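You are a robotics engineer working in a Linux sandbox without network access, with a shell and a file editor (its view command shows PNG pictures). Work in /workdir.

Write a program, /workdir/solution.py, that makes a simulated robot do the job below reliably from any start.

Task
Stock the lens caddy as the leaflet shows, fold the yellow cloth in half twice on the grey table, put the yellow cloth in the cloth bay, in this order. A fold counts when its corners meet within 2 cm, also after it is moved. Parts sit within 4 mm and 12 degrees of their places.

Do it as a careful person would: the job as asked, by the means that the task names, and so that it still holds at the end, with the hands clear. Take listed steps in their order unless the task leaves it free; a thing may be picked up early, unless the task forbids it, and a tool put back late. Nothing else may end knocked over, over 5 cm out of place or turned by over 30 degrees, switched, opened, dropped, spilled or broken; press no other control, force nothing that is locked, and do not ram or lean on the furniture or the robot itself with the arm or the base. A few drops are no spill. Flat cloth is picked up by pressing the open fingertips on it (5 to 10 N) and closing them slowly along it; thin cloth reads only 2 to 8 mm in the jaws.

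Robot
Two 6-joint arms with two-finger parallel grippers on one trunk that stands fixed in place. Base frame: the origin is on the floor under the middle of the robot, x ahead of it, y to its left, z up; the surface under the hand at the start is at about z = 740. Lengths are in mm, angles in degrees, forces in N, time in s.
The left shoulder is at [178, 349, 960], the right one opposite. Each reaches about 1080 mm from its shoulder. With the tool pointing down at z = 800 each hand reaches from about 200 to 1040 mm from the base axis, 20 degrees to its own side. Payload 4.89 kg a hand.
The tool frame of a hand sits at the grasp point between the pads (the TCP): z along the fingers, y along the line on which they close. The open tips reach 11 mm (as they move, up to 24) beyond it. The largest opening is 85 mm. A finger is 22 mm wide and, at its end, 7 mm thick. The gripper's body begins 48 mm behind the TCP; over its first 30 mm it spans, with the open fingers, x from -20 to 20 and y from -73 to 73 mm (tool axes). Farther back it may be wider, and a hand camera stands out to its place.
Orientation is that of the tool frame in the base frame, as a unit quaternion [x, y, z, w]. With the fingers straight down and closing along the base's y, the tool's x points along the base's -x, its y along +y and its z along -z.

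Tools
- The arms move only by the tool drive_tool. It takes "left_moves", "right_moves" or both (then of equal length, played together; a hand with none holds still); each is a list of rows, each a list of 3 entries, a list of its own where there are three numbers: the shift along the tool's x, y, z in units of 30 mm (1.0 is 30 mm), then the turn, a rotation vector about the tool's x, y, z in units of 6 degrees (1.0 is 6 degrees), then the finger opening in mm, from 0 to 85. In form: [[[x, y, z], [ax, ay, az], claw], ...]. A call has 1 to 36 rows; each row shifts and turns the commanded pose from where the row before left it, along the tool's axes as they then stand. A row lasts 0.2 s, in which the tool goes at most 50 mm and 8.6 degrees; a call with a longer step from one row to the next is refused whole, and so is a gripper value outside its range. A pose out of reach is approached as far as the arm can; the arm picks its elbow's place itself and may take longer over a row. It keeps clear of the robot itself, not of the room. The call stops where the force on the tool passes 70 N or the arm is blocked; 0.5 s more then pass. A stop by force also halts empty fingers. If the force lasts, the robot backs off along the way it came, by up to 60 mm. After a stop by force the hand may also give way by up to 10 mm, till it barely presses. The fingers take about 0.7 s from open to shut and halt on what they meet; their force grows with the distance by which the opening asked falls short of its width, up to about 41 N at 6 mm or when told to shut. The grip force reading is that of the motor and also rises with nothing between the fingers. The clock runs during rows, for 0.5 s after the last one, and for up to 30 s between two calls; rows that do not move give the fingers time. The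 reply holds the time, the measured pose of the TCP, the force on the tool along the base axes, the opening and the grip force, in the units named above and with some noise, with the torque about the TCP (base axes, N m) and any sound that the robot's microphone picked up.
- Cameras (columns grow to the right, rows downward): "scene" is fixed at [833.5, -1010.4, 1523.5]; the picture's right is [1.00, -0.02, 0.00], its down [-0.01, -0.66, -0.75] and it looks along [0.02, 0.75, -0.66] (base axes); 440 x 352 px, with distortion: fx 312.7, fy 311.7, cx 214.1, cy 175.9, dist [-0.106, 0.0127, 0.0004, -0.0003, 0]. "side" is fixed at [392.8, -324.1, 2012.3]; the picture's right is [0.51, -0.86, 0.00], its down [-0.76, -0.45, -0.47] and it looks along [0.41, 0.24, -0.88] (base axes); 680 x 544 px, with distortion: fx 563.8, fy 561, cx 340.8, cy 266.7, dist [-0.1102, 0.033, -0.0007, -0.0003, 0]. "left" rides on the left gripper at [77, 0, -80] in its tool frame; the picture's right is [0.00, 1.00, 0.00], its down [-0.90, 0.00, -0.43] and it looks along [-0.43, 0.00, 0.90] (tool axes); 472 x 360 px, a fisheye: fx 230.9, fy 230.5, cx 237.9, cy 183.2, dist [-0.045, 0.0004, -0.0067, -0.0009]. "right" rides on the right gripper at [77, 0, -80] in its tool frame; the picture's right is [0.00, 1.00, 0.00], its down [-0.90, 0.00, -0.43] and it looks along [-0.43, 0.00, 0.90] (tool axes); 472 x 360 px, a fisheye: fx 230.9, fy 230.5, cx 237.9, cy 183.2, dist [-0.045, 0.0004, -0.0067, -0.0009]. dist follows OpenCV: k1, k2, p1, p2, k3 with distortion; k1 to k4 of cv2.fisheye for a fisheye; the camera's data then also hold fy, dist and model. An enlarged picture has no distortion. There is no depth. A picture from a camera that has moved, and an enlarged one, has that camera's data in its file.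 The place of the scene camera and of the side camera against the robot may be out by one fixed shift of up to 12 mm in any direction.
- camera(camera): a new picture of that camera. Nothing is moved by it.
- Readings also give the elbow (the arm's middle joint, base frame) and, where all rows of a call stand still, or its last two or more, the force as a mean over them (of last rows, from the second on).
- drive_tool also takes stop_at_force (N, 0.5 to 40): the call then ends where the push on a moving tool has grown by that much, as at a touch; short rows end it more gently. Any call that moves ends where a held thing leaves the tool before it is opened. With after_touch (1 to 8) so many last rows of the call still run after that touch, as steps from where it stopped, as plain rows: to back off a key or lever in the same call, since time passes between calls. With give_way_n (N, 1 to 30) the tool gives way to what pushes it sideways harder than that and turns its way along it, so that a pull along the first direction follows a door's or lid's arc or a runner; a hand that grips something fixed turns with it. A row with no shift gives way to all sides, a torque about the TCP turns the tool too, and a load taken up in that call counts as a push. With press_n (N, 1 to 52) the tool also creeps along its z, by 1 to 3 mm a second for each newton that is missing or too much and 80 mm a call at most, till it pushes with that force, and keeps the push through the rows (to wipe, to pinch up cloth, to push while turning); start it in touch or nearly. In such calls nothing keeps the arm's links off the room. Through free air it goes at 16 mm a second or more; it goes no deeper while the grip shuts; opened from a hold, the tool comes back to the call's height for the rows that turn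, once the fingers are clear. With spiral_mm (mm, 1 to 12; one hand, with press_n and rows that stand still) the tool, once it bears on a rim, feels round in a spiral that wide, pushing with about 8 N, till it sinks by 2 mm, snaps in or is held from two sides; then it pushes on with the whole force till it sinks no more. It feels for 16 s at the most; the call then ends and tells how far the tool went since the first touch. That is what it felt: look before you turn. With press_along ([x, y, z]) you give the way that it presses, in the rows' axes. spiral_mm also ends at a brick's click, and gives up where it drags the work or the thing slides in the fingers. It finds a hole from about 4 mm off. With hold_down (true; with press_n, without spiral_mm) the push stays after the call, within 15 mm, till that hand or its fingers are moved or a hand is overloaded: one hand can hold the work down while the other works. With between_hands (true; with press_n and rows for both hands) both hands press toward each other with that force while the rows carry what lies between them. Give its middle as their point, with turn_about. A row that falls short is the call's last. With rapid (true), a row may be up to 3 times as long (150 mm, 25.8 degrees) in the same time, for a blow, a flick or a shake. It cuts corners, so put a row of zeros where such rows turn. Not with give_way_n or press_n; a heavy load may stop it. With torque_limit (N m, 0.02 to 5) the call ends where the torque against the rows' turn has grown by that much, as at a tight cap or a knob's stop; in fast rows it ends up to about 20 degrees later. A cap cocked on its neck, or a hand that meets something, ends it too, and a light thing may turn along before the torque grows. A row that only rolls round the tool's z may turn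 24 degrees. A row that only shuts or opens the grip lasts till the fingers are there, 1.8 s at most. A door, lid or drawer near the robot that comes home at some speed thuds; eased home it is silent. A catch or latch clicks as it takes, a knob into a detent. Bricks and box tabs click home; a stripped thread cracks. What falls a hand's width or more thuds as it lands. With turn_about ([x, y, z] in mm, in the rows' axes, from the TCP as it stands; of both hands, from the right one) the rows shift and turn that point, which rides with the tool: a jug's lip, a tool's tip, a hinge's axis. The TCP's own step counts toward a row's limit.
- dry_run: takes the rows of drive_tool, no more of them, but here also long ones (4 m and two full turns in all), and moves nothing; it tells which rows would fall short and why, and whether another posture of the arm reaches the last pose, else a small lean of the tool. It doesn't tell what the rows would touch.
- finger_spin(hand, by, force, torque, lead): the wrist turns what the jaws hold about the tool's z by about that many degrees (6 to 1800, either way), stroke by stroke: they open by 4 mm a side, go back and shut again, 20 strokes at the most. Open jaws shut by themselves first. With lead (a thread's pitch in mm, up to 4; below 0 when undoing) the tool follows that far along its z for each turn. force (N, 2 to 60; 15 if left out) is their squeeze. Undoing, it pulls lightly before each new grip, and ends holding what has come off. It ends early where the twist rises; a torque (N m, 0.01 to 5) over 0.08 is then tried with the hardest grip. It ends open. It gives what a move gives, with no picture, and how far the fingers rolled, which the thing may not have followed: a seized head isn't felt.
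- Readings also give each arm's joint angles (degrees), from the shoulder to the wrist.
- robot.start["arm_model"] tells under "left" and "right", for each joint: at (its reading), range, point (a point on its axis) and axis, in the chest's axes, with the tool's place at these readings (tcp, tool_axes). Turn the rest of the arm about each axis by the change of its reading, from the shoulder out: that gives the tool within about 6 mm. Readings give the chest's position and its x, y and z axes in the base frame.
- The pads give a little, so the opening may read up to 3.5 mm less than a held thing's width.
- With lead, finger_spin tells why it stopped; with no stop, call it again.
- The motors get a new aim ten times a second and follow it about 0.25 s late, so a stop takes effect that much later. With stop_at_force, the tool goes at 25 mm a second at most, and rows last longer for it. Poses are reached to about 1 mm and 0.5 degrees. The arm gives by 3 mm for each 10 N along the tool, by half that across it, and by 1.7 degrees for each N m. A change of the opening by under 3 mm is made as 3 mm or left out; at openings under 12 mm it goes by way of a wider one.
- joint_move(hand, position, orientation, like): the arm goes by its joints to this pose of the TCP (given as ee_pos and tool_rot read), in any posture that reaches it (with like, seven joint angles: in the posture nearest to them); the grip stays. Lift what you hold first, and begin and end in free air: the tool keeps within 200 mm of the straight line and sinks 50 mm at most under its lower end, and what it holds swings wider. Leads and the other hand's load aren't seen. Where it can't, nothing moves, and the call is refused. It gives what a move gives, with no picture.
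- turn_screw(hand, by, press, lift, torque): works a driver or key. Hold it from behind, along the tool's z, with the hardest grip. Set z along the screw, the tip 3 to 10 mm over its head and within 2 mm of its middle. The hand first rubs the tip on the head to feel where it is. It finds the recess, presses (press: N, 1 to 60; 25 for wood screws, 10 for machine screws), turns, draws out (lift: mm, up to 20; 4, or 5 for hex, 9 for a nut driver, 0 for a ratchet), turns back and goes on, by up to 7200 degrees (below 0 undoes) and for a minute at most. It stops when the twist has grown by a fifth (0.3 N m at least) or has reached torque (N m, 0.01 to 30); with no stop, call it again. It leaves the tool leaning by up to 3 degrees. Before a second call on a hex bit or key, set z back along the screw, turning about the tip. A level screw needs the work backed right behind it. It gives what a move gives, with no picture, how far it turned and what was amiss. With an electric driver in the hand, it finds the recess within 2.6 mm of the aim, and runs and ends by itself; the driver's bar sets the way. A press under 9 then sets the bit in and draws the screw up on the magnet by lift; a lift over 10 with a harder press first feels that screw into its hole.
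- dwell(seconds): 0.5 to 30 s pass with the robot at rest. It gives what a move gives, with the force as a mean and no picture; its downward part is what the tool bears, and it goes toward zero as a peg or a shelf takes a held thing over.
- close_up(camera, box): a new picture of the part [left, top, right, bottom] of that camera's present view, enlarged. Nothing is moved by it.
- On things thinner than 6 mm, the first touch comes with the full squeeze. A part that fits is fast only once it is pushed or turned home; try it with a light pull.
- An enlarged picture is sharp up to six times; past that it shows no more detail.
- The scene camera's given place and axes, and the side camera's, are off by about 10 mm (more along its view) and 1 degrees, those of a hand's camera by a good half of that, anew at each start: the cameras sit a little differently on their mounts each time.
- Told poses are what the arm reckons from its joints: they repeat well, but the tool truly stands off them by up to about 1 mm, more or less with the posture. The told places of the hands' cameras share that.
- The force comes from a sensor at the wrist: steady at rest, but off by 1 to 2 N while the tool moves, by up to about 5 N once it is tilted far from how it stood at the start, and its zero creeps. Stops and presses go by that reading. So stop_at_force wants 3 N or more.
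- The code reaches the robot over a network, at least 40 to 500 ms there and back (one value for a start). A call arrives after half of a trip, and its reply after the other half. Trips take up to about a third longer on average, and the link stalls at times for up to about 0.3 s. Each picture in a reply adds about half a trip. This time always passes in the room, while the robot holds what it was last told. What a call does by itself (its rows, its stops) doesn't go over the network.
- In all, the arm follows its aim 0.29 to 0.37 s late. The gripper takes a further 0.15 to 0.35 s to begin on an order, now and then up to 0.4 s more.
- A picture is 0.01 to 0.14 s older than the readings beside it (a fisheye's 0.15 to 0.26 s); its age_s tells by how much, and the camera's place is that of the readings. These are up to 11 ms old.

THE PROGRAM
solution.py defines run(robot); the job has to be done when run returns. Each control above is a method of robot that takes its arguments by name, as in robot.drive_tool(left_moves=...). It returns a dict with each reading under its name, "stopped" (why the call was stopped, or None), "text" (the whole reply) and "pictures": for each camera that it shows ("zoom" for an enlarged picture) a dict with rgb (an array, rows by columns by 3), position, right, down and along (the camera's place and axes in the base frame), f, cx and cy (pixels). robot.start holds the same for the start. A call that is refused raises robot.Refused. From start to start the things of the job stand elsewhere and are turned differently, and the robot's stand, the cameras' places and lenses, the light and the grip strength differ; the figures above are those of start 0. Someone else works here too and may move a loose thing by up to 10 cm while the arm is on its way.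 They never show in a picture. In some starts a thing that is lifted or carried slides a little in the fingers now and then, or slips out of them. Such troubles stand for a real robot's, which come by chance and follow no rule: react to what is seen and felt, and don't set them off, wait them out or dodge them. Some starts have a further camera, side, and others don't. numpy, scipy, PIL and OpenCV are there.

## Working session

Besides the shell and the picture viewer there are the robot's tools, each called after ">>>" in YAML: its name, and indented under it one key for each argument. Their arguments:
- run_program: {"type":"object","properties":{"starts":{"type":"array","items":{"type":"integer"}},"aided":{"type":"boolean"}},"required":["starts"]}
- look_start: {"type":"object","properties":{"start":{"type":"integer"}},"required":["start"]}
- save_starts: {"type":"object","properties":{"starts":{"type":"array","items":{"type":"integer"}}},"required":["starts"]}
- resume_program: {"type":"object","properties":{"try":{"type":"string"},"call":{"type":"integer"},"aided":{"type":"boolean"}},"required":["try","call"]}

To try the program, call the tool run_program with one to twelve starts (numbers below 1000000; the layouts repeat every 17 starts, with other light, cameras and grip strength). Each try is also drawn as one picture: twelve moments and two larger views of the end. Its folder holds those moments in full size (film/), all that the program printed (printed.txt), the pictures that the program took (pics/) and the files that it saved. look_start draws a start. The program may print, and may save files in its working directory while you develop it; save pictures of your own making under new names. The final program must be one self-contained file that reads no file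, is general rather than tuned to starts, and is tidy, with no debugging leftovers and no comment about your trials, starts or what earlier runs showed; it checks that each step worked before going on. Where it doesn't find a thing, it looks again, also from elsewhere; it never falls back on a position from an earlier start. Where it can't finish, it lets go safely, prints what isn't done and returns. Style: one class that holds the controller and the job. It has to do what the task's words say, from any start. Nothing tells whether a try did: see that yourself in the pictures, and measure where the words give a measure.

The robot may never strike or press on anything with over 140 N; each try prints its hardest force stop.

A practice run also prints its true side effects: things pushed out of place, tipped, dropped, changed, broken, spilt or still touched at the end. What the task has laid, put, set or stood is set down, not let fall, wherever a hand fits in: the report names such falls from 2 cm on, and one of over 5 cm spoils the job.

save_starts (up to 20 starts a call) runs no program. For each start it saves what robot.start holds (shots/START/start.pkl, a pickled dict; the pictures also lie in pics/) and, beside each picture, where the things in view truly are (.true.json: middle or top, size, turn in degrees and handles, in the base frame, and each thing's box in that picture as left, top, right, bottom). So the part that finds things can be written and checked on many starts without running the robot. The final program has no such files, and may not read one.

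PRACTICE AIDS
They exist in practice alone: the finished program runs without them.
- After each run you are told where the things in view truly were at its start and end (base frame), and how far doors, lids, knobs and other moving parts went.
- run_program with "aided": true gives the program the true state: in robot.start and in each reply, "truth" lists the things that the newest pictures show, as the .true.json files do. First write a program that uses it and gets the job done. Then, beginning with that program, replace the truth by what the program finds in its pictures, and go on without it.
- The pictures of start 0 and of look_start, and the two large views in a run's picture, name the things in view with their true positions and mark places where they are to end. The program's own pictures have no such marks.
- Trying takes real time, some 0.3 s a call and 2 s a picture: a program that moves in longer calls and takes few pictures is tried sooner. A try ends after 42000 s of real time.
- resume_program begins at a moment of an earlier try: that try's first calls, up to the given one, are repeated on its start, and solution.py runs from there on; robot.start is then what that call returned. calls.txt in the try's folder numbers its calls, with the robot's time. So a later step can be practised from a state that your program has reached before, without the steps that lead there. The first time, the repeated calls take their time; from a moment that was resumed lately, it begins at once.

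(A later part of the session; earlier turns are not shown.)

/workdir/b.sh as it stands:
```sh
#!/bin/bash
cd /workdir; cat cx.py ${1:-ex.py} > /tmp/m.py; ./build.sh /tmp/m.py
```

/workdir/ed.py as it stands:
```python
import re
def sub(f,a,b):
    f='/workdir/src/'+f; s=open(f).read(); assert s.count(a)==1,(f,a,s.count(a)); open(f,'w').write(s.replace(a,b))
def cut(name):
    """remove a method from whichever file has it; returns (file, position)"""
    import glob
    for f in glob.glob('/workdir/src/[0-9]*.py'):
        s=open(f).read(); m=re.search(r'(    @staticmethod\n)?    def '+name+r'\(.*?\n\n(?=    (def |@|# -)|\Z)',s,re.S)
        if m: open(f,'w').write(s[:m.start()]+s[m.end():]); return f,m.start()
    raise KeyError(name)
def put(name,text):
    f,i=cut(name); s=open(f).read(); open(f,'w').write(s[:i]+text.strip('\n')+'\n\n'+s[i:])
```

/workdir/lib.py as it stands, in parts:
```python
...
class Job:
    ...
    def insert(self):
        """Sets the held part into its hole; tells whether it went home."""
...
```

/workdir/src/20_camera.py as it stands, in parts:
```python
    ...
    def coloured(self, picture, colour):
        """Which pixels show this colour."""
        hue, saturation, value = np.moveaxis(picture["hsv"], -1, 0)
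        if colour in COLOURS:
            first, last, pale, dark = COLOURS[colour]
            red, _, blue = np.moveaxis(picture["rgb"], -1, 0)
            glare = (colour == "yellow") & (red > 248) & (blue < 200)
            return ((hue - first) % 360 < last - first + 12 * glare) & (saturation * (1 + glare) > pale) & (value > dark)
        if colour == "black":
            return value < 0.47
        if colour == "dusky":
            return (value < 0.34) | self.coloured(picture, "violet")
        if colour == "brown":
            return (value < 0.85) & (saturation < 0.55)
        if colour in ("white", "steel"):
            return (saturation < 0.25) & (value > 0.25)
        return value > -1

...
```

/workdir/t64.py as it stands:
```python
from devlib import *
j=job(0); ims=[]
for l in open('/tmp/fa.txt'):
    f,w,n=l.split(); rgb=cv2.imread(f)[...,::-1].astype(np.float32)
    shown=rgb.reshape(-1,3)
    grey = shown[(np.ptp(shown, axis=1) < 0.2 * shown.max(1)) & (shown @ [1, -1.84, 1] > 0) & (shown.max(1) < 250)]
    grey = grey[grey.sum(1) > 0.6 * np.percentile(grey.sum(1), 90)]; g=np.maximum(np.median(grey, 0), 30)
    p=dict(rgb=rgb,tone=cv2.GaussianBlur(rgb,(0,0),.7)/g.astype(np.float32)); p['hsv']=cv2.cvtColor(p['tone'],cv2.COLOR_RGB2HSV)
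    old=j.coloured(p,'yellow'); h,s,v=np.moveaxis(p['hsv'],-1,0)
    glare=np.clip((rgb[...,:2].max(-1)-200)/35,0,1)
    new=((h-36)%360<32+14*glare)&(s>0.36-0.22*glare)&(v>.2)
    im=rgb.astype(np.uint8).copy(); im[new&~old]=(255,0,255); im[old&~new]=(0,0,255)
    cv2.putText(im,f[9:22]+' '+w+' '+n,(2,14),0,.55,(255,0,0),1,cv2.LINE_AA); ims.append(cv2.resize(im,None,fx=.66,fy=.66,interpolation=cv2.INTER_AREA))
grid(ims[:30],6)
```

View /tmp/a.png

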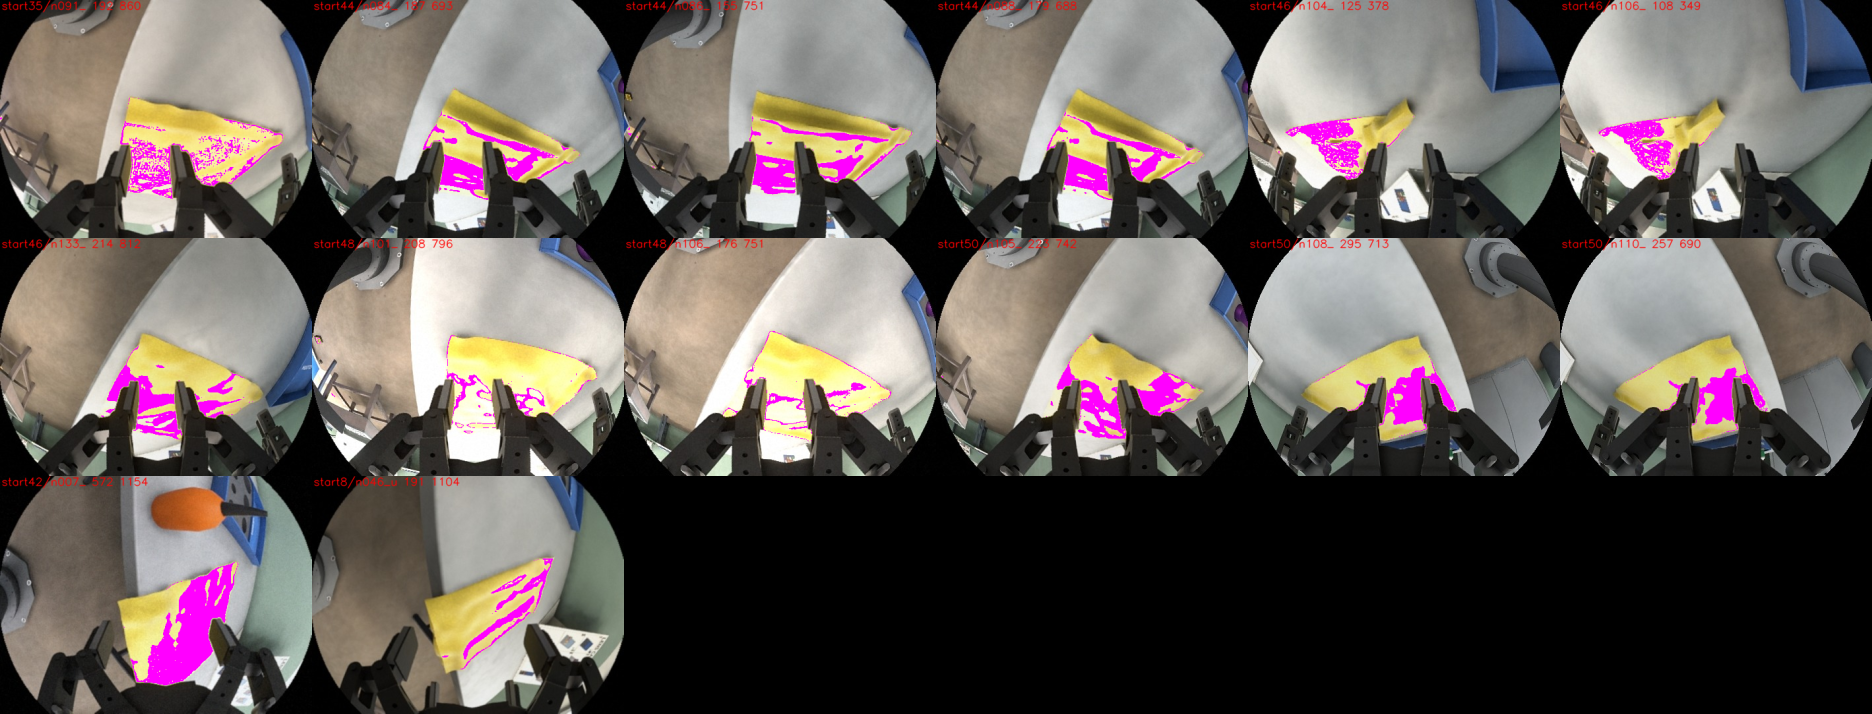

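```bash
cd /workdir && cat > /tmp/p.py <<'E'
import sys; sys.path.insert(0,'/workdir')
from ed import *
sub('20_camera.py','''            red, _, blue = np.moveaxis(picture["rgb"], -1, 0)
            glare = (colour == "yellow") & (red > 248) & (blue < 200)
            return ((hue - first) % 360 < last - first + 12 * glare) & (saturation * (1 + glare) > pale) & (value > dark)
''','''            sheen = np.clip((value - 0.85) / 0.15, 0, 1) * (colour == "yellow")
            return ((hue - first) % 360 < last - first + 14 * sheen) & (saturation > pale - 0.2 * sheen) & (value > dark)
''')
E
python3 /tmp/p.py && ./b.sh e18.py && sed -i 's/^    old=j.coloured.*/    h,s,v=np.moveaxis(p["hsv"],-1,0); old=((h-36)%360<32)\&(s>.36)\&(v>.2)/; s/^    new=.*/    new=j.coloured(p,"yellow")/' t64.py && python3 t64.py && cat src/45_spot.py
```

```text
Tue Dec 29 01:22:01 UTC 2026
    def surface(self, name, body):
        """Points all over a part."""
        heights, radii = np.array([point[:2] for point in PARTS[name]["profile"]], float).T
        angle = np.linspace(0, 2 * np.pi, 16, endpoint=False)
        ring = np.stack([np.cos(angle), np.sin(angle), 0 * angle], -1)
        heights = np.maximum.accumulate(heights) + 1e-3 * np.arange(len(heights))
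        points = [np.interp(z, heights, radii) * ring + z * UP for z in np.linspace(0, self.height(name), 13)]
        return body[0] + body[1].apply(np.concatenate(points))

    def without(self, picture, names):
        """The picture with these parts marked as hiding what lies behind them."""
        clear = picture["open"].copy()
        for name in names:
            pixels = np.clip(self.project(picture, self.surface(name, self.parts[name])), -3000, 3000)
            hull = cv2.convexHull(pixels.astype(np.int32))
            cv2.fillConvexPoly(clear, hull, 0.0)
            cv2.polylines(clear, [hull], True, 0.0, 3)
        return dict(picture, open=clear)

    def shows(self, picture, points):
        """Whether the points are in view, not far off and not behind the fingers."""
        points = np.atleast_2d(points)
        near = np.linalg.norm(points - picture["eye"], axis=-1) < 620
        return np.mean(near & (self.sample(picture["open"], self.project(picture, points)) > 0.99)) > 0.8

    def hints(self, name, pictures, level, count):
        """The places on a level over the table at which the pictures agree on a part's telling colour."""
        grid = self.plane(self.table[0], self.table[1], 4.0, TABLE_Z + level)
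        hint = self.share(pictures, [self.coloured(picture, PARTS[name]["mark"][0]) for picture in pictures], grid)[0]
        hint = ndimage.gaussian_filter(hint, 1.5) - 0.7 * ndimage.gaussian_filter(hint, 9.0)
        peaks = (hint == ndimage.maximum_filter(hint, 7)) & (hint > 0.1) & self.vacant(grid)
        return grid[peaks][np.argsort(-hint[peaks])[:count]]

    def vacant(self, places):
        """Which places lie left of the leaflet and aren't taken by a part that is known."""
        vacant = places[..., 1] > self.table[1][1] - PARTS_REACH
        for name, body in self.parts.items():
            middle = body[0] + body[1].apply(self.height(name) / 2 * UP)
            vacant &= np.linalg.norm(places[..., :2] - middle[:2], axis=-1) > PARTS[name]["hole"][2] + 8
        return vacant

    def candidates(self, name, pictures, ways, levels):
        """Guesses at a part that rests in one of these ways, with scores; the best first.

        A part with a telling colour is sought where that shows on these levels, any other all over the table.
        """
        if PARTS[name]["mark"][0]:
            places, span = np.vstack([self.hints(name, pictures, level, 6 // len(levels)) for level in levels]), 16
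        else:
            low = np.r_[self.table[0][0], self.table[1][1] - PARTS_REACH]
            places, span = self.plane(low + 30, self.table[1] + 29, 60.0, TABLE_Z).reshape(-1, 3), 32
        guesses = [self.resting(name, place, *way) for place in places for way in ways]
        found = self.rate(name, pictures, guesses, span, 4.0 if len(ways) > 1 else 3.2)
        return [(score, body) for score, body in found if self.vacant(self.mark(name, body))]

    @staticmethod
    def mark(name, body):
        return body[0] + body[1].apply(PARTS[name]["mark"][1] * UP)

    def rate(self, name, pictures, bodies, span, pitch):
        """Shifts each guess at a part to where the pictures together fit it best; the best first, with scores."""
        shifts = self.plane((-span, -span), (span + 0.1, span + 0.1), pitch, 0).reshape(-1, 3)
        shape, found = self.part_shape(name), []
        for body in bodies:
            views = [picture for picture in pictures if self.shows(picture, body[0] + body[1].apply(30 * UP))]
            views = sorted(views, key=lambda picture: np.linalg.norm(picture["eye"] - body[0]))[:4]
            if views:
                scores = sum(self.sweep(picture, shape, body, shifts, pitch) for picture in views) / (len(views) + 0.4)
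                found.append((scores.max(), (body[0] + shifts[scores.argmax()], body[1])))
        return sorted(found, key=lambda entry: -entry[0])

    def resting(self, name, mark, heading, tilt):
        """A part tilted towards a heading, with its mark over this place and its lowest point on the ground."""
        rotation = Rotation.from_euler("ZY", [heading, tilt], degrees=True)
        foot = mark - rotation.apply(PARTS[name]["mark"][1] * UP)
        points = self.surface(name, (foot, rotation))
        lowest = points[points[:, 2].argmin()]
        return foot + (self.ground(mark if tilt % 90 == 0 else lowest) - lowest[2]) * UP, rotation

    def spot_part(self, name, pictures):
        """A part that stands upright, or None."""
        found = self.rate(name, pictures, [(self.hole(name), Rotation.identity())], 0, 3.0)
        found = sorted(found + self.candidates(name, pictures, [(0, 0)], [PARTS[name]["mark"][1]]), key=lambda entry: -entry[0])
        self.note("spot", name, [(round(float(s), 2), b[0].round().tolist()) for s, b in found[:3]])
        for score, body in found[:4]:
            body = body if score > 0.45 else score > 0.2 and self.inspect(name, body, 12)
            if body:
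                return body
        return None

    def spot_fallen(self, name, pictures):
        """A part that lies, leans or stands on its head, or None."""
        radius, tried = PARTS[name]["hole"][2], []
        ways = [(heading, 90) for heading in range(0, 360 if PARTS[name]["mark"][0] else 180, 20)] + [(0, 0), (0, 180)]
        for score, body in self.candidates(name, pictures, ways, [radius + 3, FOAM_TOP + radius]):
            mark = self.mark(name, body)
            if len(tried) < 4 and score > 0.08 and all(np.linalg.norm(mark - other) > 50 for other in tried):
                tried.append(mark)
                self.note("fallen?", name, score, body[0], body[1].apply(UP))
                found = self.inspect_fallen(name, mark)
                if found:
                    return found
        return None

    def inspect_fallen(self, name, mark):
        """Looks from three sides at a part that may lie in any way near a place."""
        pictures = []
        for turn, lean in ((0, 0), (70, 22), (-70, 22)):
            if self.go_see(mark, 280, turn, lean):
                pictures.append(self.without(self.look(WORKER, mark + 105 * AROUND), set(self.parts) - {name}))
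        ways = [(heading, 90) for heading in range(0, 360, 10)] + [(0, 0), (0, 180)]
        ways += [(heading, tilt) for tilt in (15, 32, 50, 65, 78, 102, 115, 130) for heading in range(0, 360, 20)]
        guesses = [self.resting(name, mark, *way) for way in ways]
        guesses += [(foot + lift * UP, rotation) for foot, rotation in guesses[:36] for lift in (-18, 10, 20)]
        shape, fits = self.part_shape(name), []
        for _, body in self.rate(name, pictures, guesses, 16, 4.0)[:10]:
            for reach in (5.0, 3.0, 1.5, 1.0):
                matches = [self.match(picture, shape, body, reach) for picture in pictures]
                body, quality = self.solve(matches, body, [5, 5, 5, 8, 8, 0], body[1])
            fits += [(score * quality, body) for score, _ in self.rate(name, pictures, [body], 0, 1.5)]
        score, body = max(fits, key=lambda fit: fit[0], default=(0, None))
        for picture in pictures[:3] if body else ():
            self.note("fallen", name, score, body[0], body[1].apply(UP), picture=picture, shape=shape, body=body)
        return body if score > 0.22 else None

    def ground(self, place):
        """The height of what a thing at this place would stand on."""
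        local = self.caddy[1].inv().apply(np.r_[place[:2], TABLE_Z] - self.caddy[0])
        if (np.abs(local[:2]) > CADDY_HALF).any():
            return TABLE_Z
        sunk = any(np.hypot(*(local[:2] - part["hole"][:2])) < part["hole"][2] / 2 for part in PARTS.values())
        return TABLE_Z + (CADDY_FLOOR if sunk or local[1] > BAY_MIDDLE[1] - BAY_HALF[1] else FOAM_TOP)

    def fit_part(self, name, picture, body, span):
        """An upright part as a picture shows it within span of a place, or None."""
        shape = self.part_shape(name)
        nearer = [other for other, (place, _) in self.parts.items() if other != name
                  and np.linalg.norm(place - picture["eye"]) < np.linalg.norm(body[0] - picture["eye"])]
        picture = self.without(picture, nearer)
        body, score = self.search(picture, shape, body, span, 2.0)
        body, quality = self.align(picture, shape, body, [2, 2, 0, 0, 0, 0])
        self.note("fit", name, score, quality, body[0], picture=picture, shape=shape, body=body)
        return body if score > 0.22 and quality > 0.68 else None

    def go_see(self, point, distance, turn, lean):
        """Brings the working hand's camera to bear on a point; tells whether it could."""
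        for more in range(0, 150, 25):
            pose = self.viewpoint(WORKER, point, distance + more, self.bearing(WORKER, point) + turn, lean)
            if pose is not None:
                return not self.travel(WORKER, pose, rest=2)
        return False

    def inspect(self, name, body, span):
        """Looks closely, from one side after another, for an upright part near a place."""
        for turn in (0, 60, -60):
            if self.go_see(body[0] + 30 * UP, 250, turn, 25):
                found = self.fit_part(name, self.look(WORKER, self.around(name, body, span)), body, span)
                if found:
                    return found
        return None

    def around(self, name, body, span):
        """Points that bound a part wherever it is within span."""
        return (self.surface(name, body)[::4, None] + (span + 6) * AROUND).reshape(-1, 3)

    def find_caddy(self, pictures):
        """Finds the caddy anew, and with it the parts that it holds."""
        body = self.spot_caddy(pictures)
        if body is None:
            return False
        self.caddy = body
        return self.check_caddy() if self.mount[WORKER].any() else self.calibrate(WORKER)

    def check_caddy(self):
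        """Looks, from one side after another, for the caddy near its place; tells whether it is there."""
        return any(self.go_see(self.in_caddy(FOAM_MIDDLE), 330, turn, 0) and self.follow_caddy(self.look(WORKER), 16)
                   for turn in (0, 70, -70))

    def follow_caddy(self, picture, span):
        """Brings the caddy's place up to date from a picture; tells whether the picture showed it."""
        if self.held:
            self.carried()
        body, quality = self.fit_caddy(self.without(picture, self.parts), span)
        self.note("caddy", quality, body[0], body[1].as_euler("ZYX", degrees=True)[0], picture=self.without(picture, self.parts), shape=self.caddy_shape, body=body)
        if quality < 0.55:
            return False
        self.caddy = body
        self.parts.update({name: (self.hole(name), Rotation.identity()) for name in self.stocked})
        return True

    def find_things(self):
        """Finds the caddy, the cloth and every loose part anew."""
        self.parts = {}
        for _ in range(3):
            pictures = self.overview(WORKER)
            if self.find_caddy(pictures):
                break
        else:
            raise self.Unfinished("the caddy was not found")
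        pictures = [self.mounted(picture, self.mount[WORKER]) for picture in pictures]
        table = self.spot_table(pictures)
        if table is not None and np.abs(table - self.table)[:, 0].max() < 30:
            self.table[:, 0] = table[:, 0]
        self.note("table", self.table)
        self.heap = self.spot_cloth(pictures)
        for spot in (self.spot_part, self.spot_fallen):
            for name in sorted(PARTS, key=lambda name: PARTS[name]["mark"][0] is None):
                body = name not in self.parts and spot(name, pictures)
                if body:
                    self.parts[name] = body
```

View /tmp/a.png

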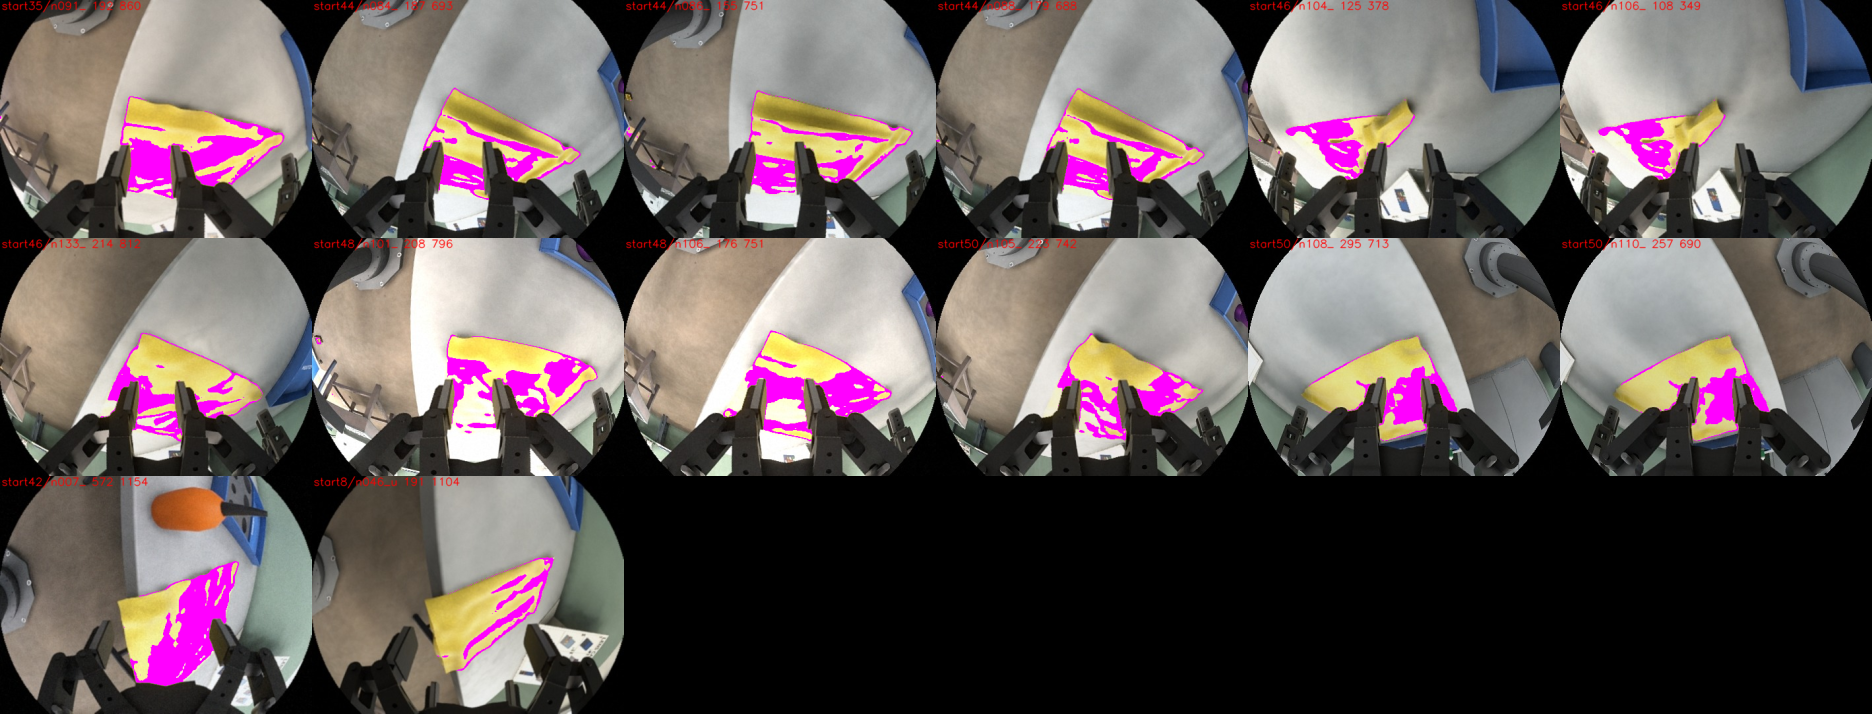

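```bash
cd /workdir && cat src/40_shapes.py src/50_stock.py; cat mock2.py
```

```text
    # ---------------------------------------------------------- seeing the parts

    @staticmethod
    def height(name):
        return max(point[0] for point in PARTS[name]["profile"])

    @staticmethod
    def tilt(body):
        return np.degrees(np.arccos(np.clip(body[1].apply(UP)[2], -1, 1)))

    def part_shape(self, name):
        """The function that gives a part's visible edges and colour patches in a picture."""
        profile = PARTS[name]["profile"]
        heights = np.array([0.0] + [point[0] for point in profile] + [profile[-1][0]])
        radii = np.array([0.0] + [point[1] for point in profile] + [0.0])
        colours = [profile[0][2]] + [point[2] for point in profile]
        slopes = self.unit(np.stack([np.diff(radii), np.diff(heights)], -1))
        angle = np.linspace(0, 2 * np.pi, 36, endpoint=False)
        ring = np.stack([np.cos(angle), np.sin(angle), 0 * angle], -1)
        section = np.stack([np.where(radii > 0, radii, -2), heights + 1], -1)
        solid = cv2.fillPoly(np.zeros((1000, 300), np.uint8), [(10 * section).astype(np.int32)], 1)
        solid = cv2.erode(solid, np.ones((7, 7), np.uint8))

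        def shape(picture, body):
            eye = body[1].inv().apply(picture["eye"] - body[0])

            def visible(points):
                rays = points[:, None] + np.arange(2, 80, 2.0)[:, None] * self.unit(eye - points)[:, None]
                cuts = np.stack([np.hypot(rays[..., 0], rays[..., 1]), rays[..., 2] + 1], -1)
                columns, rows = np.moveaxis(np.clip(10 * cuts, 0, [299, 999]).astype(int), -1, 0)
                return ~solid[rows, columns].any(1) & (points[:, 2] > foam)

            square = np.array([np.sum((dz * ring - dr * UP) * self.unit(eye - radii[k] * ring - heights[k] * UP), -1)
                               for k, (dr, dz) in enumerate(slopes)])
            facing = square > 0
            sunk = self.caddy is not None and max(self.ground(body[0]), body[0][2]) < TABLE_Z + 2 * CADDY_FLOOR
            foam = FOAM_TOP - CADDY_FLOOR + 1 if sunk and self.ground(body[0]) > TABLE_Z and self.tilt(body) < 15 else -1
            points, tangents, patches = [], [], {}
            for k, (dr, dz) in enumerate(slopes):
                if k:
                    marked = colours[k] != colours[k - 1]
                    rim = (facing[k] != facing[k - 1]) | (facing[k] & marked)
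                    rim &= np.arange(len(ring)) % (1 if radii[k] > 10 else 2) == 0
                    points.append(radii[k] * ring[rim] + heights[k] * UP)
                    tangents.append(np.cross(UP, ring[rim]))
                length = np.hypot(radii[k + 1] - radii[k], heights[k + 1] - heights[k])
                steps = (np.arange(int(length / 3)) + 0.5)[:, None] * length / max(int(length / 3), 1)
                graze = (radii[k] + dr / max(dz, 1e-6) * (eye[2] - heights[k])) / np.hypot(*eye[:2])
                for sign in (-1, 1) if abs(graze) < 1 else ():
                    out = self.turn(sign * np.degrees(np.arccos(graze))).apply(self.unit(eye * [1, 1, 0]))
                    points.append((radii[k] + steps * dr) * out + (heights[k] + steps * dz) * UP)
                    tangents.append(np.tile(dr * out + dz * UP, (len(steps), 1)))
                front = ring[square[k] > max(0.25, 0.7 * square[k].max())][1::3]
                for step in steps[1:-1:2, 0] if radii[k] > 7 else ():
                    patch = (radii[k] + step * dr) * front + (heights[k] + step * dz) * UP
                    patches.setdefault(colours[k], []).extend(patch[visible(patch)])
            points, tangents = np.concatenate(points), np.concatenate(tangents)
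            shown = visible(points)
            patches = {colour: np.array(patch) for colour, patch in patches.items() if len(patch) > 3}
            return points[shown], tangents[shown], patches

        return shape

    # ------------------------------------------------------- stocking the caddy

    def obstacles(self, name):
        """Points on the caddy and on every part but this one."""
        top = self.plane(-CADDY_HALF, CADDY_HALF + 1, 7.0, CADDY_TOP).reshape(-1, 3)
        wall = (CADDY_HALF - np.abs(top[:, :2])).min(1) < 5
        foam = top[top[:, 1] < BAY_MIDDLE[1] - BAY_HALF[1]] - (CADDY_TOP - FOAM_TOP) * UP
        parts = [self.surface(other, body) for other, body in self.parts.items() if other != name]
        return np.vstack([self.in_caddy(top[wall]), self.in_caddy(foam), self.heap, *parts])

    def grasp(self, name, foot, yaw, pitch):
        """The pose that has an upright part at this place between the pads."""
        height, width = PARTS[name]["hold"]
        pose = np.array([0, 0, 0, yaw, pitch, 0], float)
        lean = np.radians(abs(pitch))
        pinch = foot + (height + 10 * np.cos(lean) + 11 * np.sin(lean)) * UP
        pose[:3] = pinch - self.attitude(pose).apply((self.tip_length(width) - 10) * UP)
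        return pose

    def room(self, pose, opening, points):
        """The room round the working hand on its way down to a pose, up to 12 mm; below zero it can't go there."""
        way = [self.raised(pose, by) for by in (0, 15, 35, 60, 125)]
        if self.corners(pose, opening)[:, 2].min() < TABLE_Z + 1:
            return -1.0
        if not all(self.fits(WORKER, passed, 0, opening) for passed in way):
            return -1.0
        return min(12.0, *(self.gap(passed, opening, points) for passed in way[:4]))

    def roomiest(self, name, pose_at, opening):
        """Of the poses that a function gives for each yaw, the one with the most room, and that room."""
        place = pose_at(0)[:3]
        points = self.obstacles(name)
        points = points[np.linalg.norm(points[:, :2] - place[:2], axis=1) < 260]
        poses = {turn: pose_at(self.bearing(WORKER, place) + turn) for turn in range(-140, 141, 10)}
        rooms = {turn: self.room(pose, opening, points) - abs(turn) / 100 for turn, pose in poses.items()}
        turn = max(rooms, key=rooms.get)
        return rooms[turn], poses[turn]

    def plan(self, name):
        """The pose and opening with which to pick a part so that it can also be set into its hole."""
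        width, plans = PARTS[name]["hold"][1], []
        for pitch in (0, 10, -10, 20, -20, 30, 40):
            put = self.roomiest(name, lambda yaw: self.grasp(name, self.hole(name), yaw, pitch), width + RELEASE)[0]
            for spare in (18, 9):
                room, pose = self.roomiest(name, lambda yaw: self.grasp(name, self.parts[name][0], yaw, pitch), width + spare)
                if room > -0.9:
                    plans.append((min(room, put + 2, spare / 2) - abs(pitch) / 10, pose, width + spare))
            if plans and max(plan[0] for plan in plans) > 5:
                break
        self.note("plan", name, *max(plans, key=lambda plan: plan[0], default=[None]))
        return max(plans, key=lambda plan: plan[0])[1:] if plans else None

    def unmoved(self, picture):
        """Whether the loose parts in this picture still are where they were seen."""
        for name, body in self.parts.items():
            clear = self.without(picture, set(self.parts) - {name})
            if name not in self.stocked and self.shows(clear, self.surface(name, body)):
                if self.search(picture, self.part_shape(name), body, 8, 2.0)[1] < 0.2:
                    self.note("moved", name, picture=picture, shape=self.part_shape(name), body=body)
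                    return False
        return True

    def pick(self, name):
        """Takes an upright part up; tells whether it is in the hand."""
        found = self.inspect(name, self.parts[name], 14)
        if found is None or not self.unmoved(self.look(WORKER)):
            return False
        self.parts[name] = found
        plan = self.plan(name)
        if plan is None:
            return False
        pose, self.opening[WORKER] = plan
        height = PARTS[name]["hold"][0]
        if self.travel(WORKER, self.raised(pose, CARRY - height), pose[2] + CARRY, rest=2):
            return False
        for rise in (self.height(name) + 8 - height, 0):
            found = self.fit_part(name, self.look(WORKER, self.around(name, self.parts[name], 8)), self.parts[name], 8)
            if found is not None:
                self.parts[name] = found
                pose = self.grasp(name, found[0], *pose[3:5])
            if found is None or self.lower(self.raised(pose, rise)) > 2:
                self.go(WORKER, self.raised(pose, CARRY))
                return False
        return self.take(name)

    def lower(self, pose, step=5.0):
        """Brings the working hand over a pose and down to it till it touches; returns the height left."""
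        over = np.r_[pose[:2], self.pose(WORKER)[2], pose[3:]]
        self.go(WORKER, over, pose, step=step, rest=2, stop_at_force=6)
        return self.pose(WORKER)[2] - pose[2]

    def take(self, name):
        """Shuts the fingers on a part and lifts it; tells whether it came along."""
        self.jaws({WORKER: PARTS[name]["hold"][1] - SQUEEZE}, 5)
        self.note("grip", name, self.width(WORKER), self.now[WORKER + "_grip_force"], self.now[WORKER + "_force"])
        here, (foot, rotation) = self.pose(WORKER), self.parts[name]
        back = self.attitude(here).inv()
        axis = self.unit(back.apply(rotation.apply(UP)) * [1, 0, 1])
        swing = Rotation.from_euler("y", np.arctan2(axis[0], axis[2]))
        self.held, self.in_hand = name, (back.apply(foot - here[:3]) * [1, 0, 1], swing)
        if self.holds():
            self.go(WORKER, self.raised(here, 10), step=5.0)
        if self.holds():
            self.go(WORKER, self.raised(here, TABLE_Z + CARRY - min(foot[2], here[2])), step=25.0, rest=2)
        return self.holds()

    def holds(self):
        """Whether the jaws still stand on the part. If they don't, the hand is opened and drawn up."""
        if self.held and "left the tool" in (self.now["stopped"] or ""):
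            self.jaws({WORKER: self.opening[WORKER]}, 4)
        if self.held and not self.opening[WORKER] + 1.0 < self.width(WORKER) < PARTS[self.held]["hold"][1] + 7:
            self.note("LOST", self.held, self.width(WORKER), self.pose(WORKER))
            self.let_go()
        return self.held is not None

    def let_go(self):
        """Opens the fingers a little and draws them straight up."""
        self.jaws({WORKER: max(PARTS[self.held]["hold"][1], self.width(WORKER)) + RELEASE}, 4)
        self.held = None
        here = self.pose(WORKER)
        self.go(WORKER, self.raised(here, max(0.0, TABLE_Z + 165 - here[2])), step=25.0, rest=2)

    def carried(self):
        """The held part as it stands in the room now."""
        pose = self.pose(WORKER)
        rotation = self.attitude(pose)
        self.parts[self.held] = pose[:3] + rotation.apply(self.in_hand[0]), rotation * self.in_hand[1]
        return self.parts[self.held]

    def fit_held(self, picture):
        """Sees how far the part has slid in the fingers; tells whether it could be made out."""
        name = self.held
        pose, outline = self.pose(WORKER), self.part_shape(name)
        rotation = self.attitude(pose)
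        pinch, (foot, upright) = pose[:3] + rotation.apply(12 * UP), self.carried()
        squash = max(0.0, 1 - (self.width(WORKER) + 1.2) / PARTS[name]["hold"][1])
        across = upright.inv().apply(rotation.apply([0, 1, 0]))

        def shape(picture, body):
            points, tangents, _ = outline(picture, body)
            points = points - squash * np.outer(points @ across, across)
            telling = np.abs(tangents @ across) > 0.6
            telling |= np.arange(len(points)) % 4 == 0
            return points[telling], tangents[telling], {}

        slides = self.plane((-8, -8), (8.1, 18), 1.0, 0)[..., [0, 2, 1]]
        fits = []
        for tilt in (0, -6, 6, -12, 12, -18, 18):
            swing = Rotation.from_rotvec(rotation.apply([0, tilt, 0]), degrees=True)
            start = pinch + swing.apply(foot - pinch), swing * upright
            scores = self.sweep(picture, shape, start, rotation.apply(slides.reshape(-1, 3)), 1.0)
            scores = scores.reshape(slides.shape[:2])
            peaks = scores == ndimage.maximum_filter(scores, 4)
            for slide in slides[peaks][np.argsort(-scores[peaks])[:1 if tilt else 4]]:
                body = start[0] + rotation.apply(slide), start[1]
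                body, quality = self.align(picture, shape, body, [0.5, 0, 0.5, 0, 1 if tilt else 0, 0], (1.0,), rotation)
                score = self.sweep(picture, shape, body, np.zeros((1, 3)), 0.5)[0] + quality / 3
                score -= np.abs(upright.inv().apply(rotation.apply(slide))) @ [0.015, 0.015, 0.003]
                fits.append((score - (0.09 + 0.004 * abs(tilt) if tilt else 0), quality, tilt, body))
        score, quality, tilt, body = max(fits, key=lambda fit: fit[0])
        self.note("held", name, score, quality, rotation.inv().apply(body[0] - foot), tilt, self.width(WORKER), picture=picture, shape=shape, body=body)
        self.dev_held(name, picture, body, foot, upright)
        if score < 0.45:
            return False
        self.in_hand = rotation.inv().apply(body[0] - pose[:3]), rotation.inv() * body[1]
        self.carried()
        return True

    def placing(self, foot, yaw, tilt=0.0):
        """The pose at this yaw that has the held part's foot at a place, upright or at a tilt."""
        axis = self.in_hand[1].apply(UP)
        upright = np.degrees(np.arctan2(-axis[0], -axis[2]))
        pose = np.array([0, 0, 0, yaw, upright - np.sign(upright) * tilt, 0])
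        pose[:3] = foot - self.attitude(pose).apply(self.in_hand[0])
        return pose

    def insert(self):
        """Sets the held part into its hole; tells whether it went home."""
        name = self.held
        for _ in range(2):
            room, pose = self.roomiest(name, lambda yaw: self.placing(self.hole(name), yaw), PARTS[name]["hold"][1] + RELEASE)
            pose = self.raised(pose, CARRY)
            if room < -0.9 or self.travel(WORKER, pose, pose[2], step=30.0, rest=2) or not self.holds():
                return False
            picture = self.look(WORKER)
            self.fit_held(picture)
            if self.follow_caddy(picture, 12):
                break
            self.find_things()
        else:
            return False
        for rise in (FOAM_TOP + 8, FOAM_TOP + 2):
            if self.lower(self.placing(self.hole(name) + rise * UP, pose[3])) > 2:
                self.go(WORKER, self.raised(self.pose(WORKER), 6), rest=2)
            if not self.holds():
                return False
            view = [self.around(name, self.carried(), 8), self.around(name, (self.hole(name), self.caddy[1]), 30)]
            picture = self.look(WORKER, np.vstack(view))
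            self.fit_held(picture)
            if not self.follow_caddy(picture, 4) and not self.follow_caddy(self.look(WORKER), 8):
                return False
        home = self.placing(self.hole(name), pose[3])
        self.settle(WORKER, self.raised(home, FOAM_TOP))
        left = self.lower(self.raised(home, -4), 2.0) - 4
        self.note("insert", name, self.pose(WORKER) - home, self.now[WORKER + "_force"])
        if left > SUNK and self.holds():
            down = self.attitude(home).inv().apply(-UP).tolist()
            self.drive({WORKER: self.still(WORKER, 4)}, press_n=9, spiral_mm=4, press_along=down)
            self.note("spiral", self.pose(WORKER) - home)
        return self.holds() and self.pose(WORKER)[2] < home[2] + SUNK

    def seated(self, name, picture):
        """Whether a picture shows a part sitting upright at the bottom of its hole."""
        shape, home = self.part_shape(name), (self.hole(name), Rotation.identity())
        self.parts[name] = home
        nearer = [other for other in self.parts if other != name and self.height(other) > self.height(name) - 25]
        clear = self.without(picture, nearer)
        body, quality = self.align(clear, shape, home, [1, 1, 2, 1, 1, 0])
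        score = self.sweep(clear, shape, body, np.zeros((1, 3)), 1.5)[0]
        top = self.height(name) * UP
        miss = body[0] + body[1].apply(top) - home[0] - top
        self.note("seated", name, score, quality, miss, self.tilt(body), picture=picture, shape=shape, body=body)
        return quality > 0.72 and score > 0.25 and np.hypot(*miss[:2]) < 5.5 and miss[2] < 8 and self.tilt(body) < 8

    def check_seat(self, name):
        """Looks, from one side after another, whether a part sits in its hole, and keeps the count."""
        home = self.hole(name), self.caddy[1]
        self.stocked.discard(name)
        for turn in (0, 90, -90):
            if self.go_see(home[0] + 40 * UP, 240, turn, 15) and self.seated(name, self.look(WORKER, self.around(name, home, 15))):
                self.stocked.add(name)
                return True
        return False

    def set_down(self):
        """Stands the held part on a free place of the table, or lays it there if it can't be turned so far."""
        name, here = self.held, self.pose(WORKER)
        self.go(WORKER, self.raised(here, max(0.0, TRAVEL_Z - here[2])), step=25.0, rest=2)
        if not self.holds():
            return
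        self.fit_held(self.look(WORKER))
        tilt, radius = (0, 0) if abs(self.placing(here[:3], 0)[4]) < 72 else (90, PARTS[name]["hole"][2] - 1)
        places = self.plane(self.table[1] - [np.ptp(self.table[:, 0]) - 70, 680], self.table[1] - 70, 20.0, TABLE_Z).reshape(-1, 3)
        free = np.linalg.norm(places[:, None, :2] - self.obstacles(name)[::3, :2], axis=-1).min(1)
        free *= [self.ground(place) == TABLE_Z for place in places]
        order = np.argsort(np.linalg.norm(places - here[:3], axis=1) / 20 - np.minimum(free, 85))
        options = [self.roomiest(name, lambda yaw: self.placing(place + radius * UP, yaw, tilt), PARTS[name]["hold"][1] + RELEASE)
                   for place in places[order[:24:3]]]
        pose = max(options, key=lambda option: min(option[0], 8))[1]
        self.travel(WORKER, self.raised(pose, CARRY), step=25.0, rest=2)
        if self.holds():
            self.fit_held(self.look(WORKER))
            pose = self.placing(self.carried()[0] * [1, 1, 0] + (TABLE_Z + radius) * UP, pose[3], tilt)
            self.lower(self.raised(pose, 12))
            self.lower(self.raised(pose, -12), 2.0)
        if self.holds():
            self.note("set down", name, self.carried()[0], self.tilt(self.carried()), self.pose(WORKER))
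            self.let_go()

    def take_fallen(self, name):
        """Takes a fallen part up in a way that lets the hand turn it upright; tells whether it is held."""
        body, (height, width) = self.parts[name], PARTS[name]["hold"]
        axis, points, plans = body[1].apply(UP), self.obstacles(name), []
        floor = self.surface(name, body)[:, 2].min() + 2.5
        for yaw in self.wrap(self.heading(axis) + np.arange(0, 360, 30), self.bearing(WORKER, body[0])):
            ahead, aside, up = self.turn(-yaw).apply(axis)
            swing = np.degrees(np.arctan2(ahead, up))
            swing -= 90 * np.sign(swing) * (abs(swing) > 125)
            for pitch, along, spare in product(range(-60, 61, 10), (8, 0, 16), (22, 12)):
                if abs(aside) < 0.1 and -66 < pitch + swing < 52:
                    pose = np.array([0, 0, 0, yaw, pitch, 0], float)
                    pose[:3] = body[0] + (height + along) * axis - self.attitude(pose).apply((self.tip_length(width) - 10) * UP)
                    lift = max(0.0, floor - self.corners(pose, width)[:32, 2].min())
                    room = self.room(self.raised(pose, lift), width + spare, points)
                    ease = min(room, spare / 2) - max(abs(pitch), abs(pitch + swing)) / 10 - abs(along - 8) / 8
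                    plans += [(ease, self.raised(pose, lift), width + spare)] if room >= 0 else []
        self.note("fallen plan", name, *max(plans, key=lambda plan: plan[0], default=[None]))
        if not plans:
            return False
        _, pose, self.opening[WORKER] = max(plans, key=lambda plan: plan[0])
        if self.travel(WORKER, self.raised(pose, CARRY)) or self.lower(pose) > 4:
            self.go(WORKER, self.raised(pose, CARRY))
            return False
        return self.take(name)

    def stock(self, name):
        """Puts one part into its hole; tells whether it sits there."""
        for attempt in range(10):
            if attempt or name not in self.parts:
                self.opening[WORKER] = 85.0
                self.note("again", name, picture=self.look(WORKER))
                self.find_things()
            if name not in self.parts:
                if attempt > 1:
                    return False
            elif np.linalg.norm(self.parts[name][0] - self.hole(name)) < 6 and self.check_seat(name):
                return True
            elif self.tilt(self.parts[name]) > 8:
                self.take_fallen(name)
            elif self.pick(name) and self.insert():
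                self.let_go()
                if self.check_seat(name):
                    return True
            if self.holds():
                self.set_down()
        return False

from mock import *
for n in map(int,sys.argv[2:]):
    j=mjob(n,sys.argv[1]=='v',sys.argv[1]!='u'); j.robot.loud=sys.argv[1]=='l'; t=time.time(); out=[]; j.dev_peek=lambda *a:None
    e=j.table[0][0]
    def rep(tag): out.append('%s w%s'%(tag,np.array(j.robot.worst).astype(int))); j.robot.worst=[99,99,99]
    def ft(f): return [j.pose_of(h,np.array([e,0,0]),r)[3:].round().astype(int).tolist() for h,r in f.items()]
    j.free_corners=lambda g:np.array([[e+28,g[0][1]],[e+28,g[1][1]]])
    rect=lambda x0,x1,y,w:np.array([[x0,y+w/2],[x0,y-w/2],[x1,y-w/2],[x1,y+w/2]])
    q=rect(e+25,e+275,-260,250); y=j.offer(synth(j,q),q[:2],j.folding_lanes(250))[1]; rep('offer %d'%y)
    q=rect(e-18,e+232,y,250); c,f=j.plan_fold(y,250); j.fold(synth(j,q),q[:2]); rep('fold%d c%d %s'%(j.folds,c,ft(f)))
    q=rect(e+28,e+153,y,250); y=j.offer(synth(j,q),q[[0,3]],j.folding_lanes(125))[1]; rep('offer %d'%y)
    q=rect(e-18,e+232,y,125); c,f=j.plan_fold(y,125); j.fold(synth(j,q),q[:2]); rep('fold%d c%d %s'%(j.folds,c,ft(f)))
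    j.open_side=1
    q=rect(e+28,e+153,y,125); y=j.offer(synth(j,q),q[:2],{y:0})[1]; rep('offer %d'%y)
    q=rect(e-18,e+107,y,125); c,f,st=j.plan_stow(y,15); j.stow(synth(j,q),q[:2]); rep('stow c%d %s h%d'%(min(c,999),f and ft(f),st[0][1] if st else 999))
    print(n,j.table[0].astype(int),'cpu %d sim %d'%(time.time()-t,j.now['time_s']),*out,sep='|',flush=True)
```

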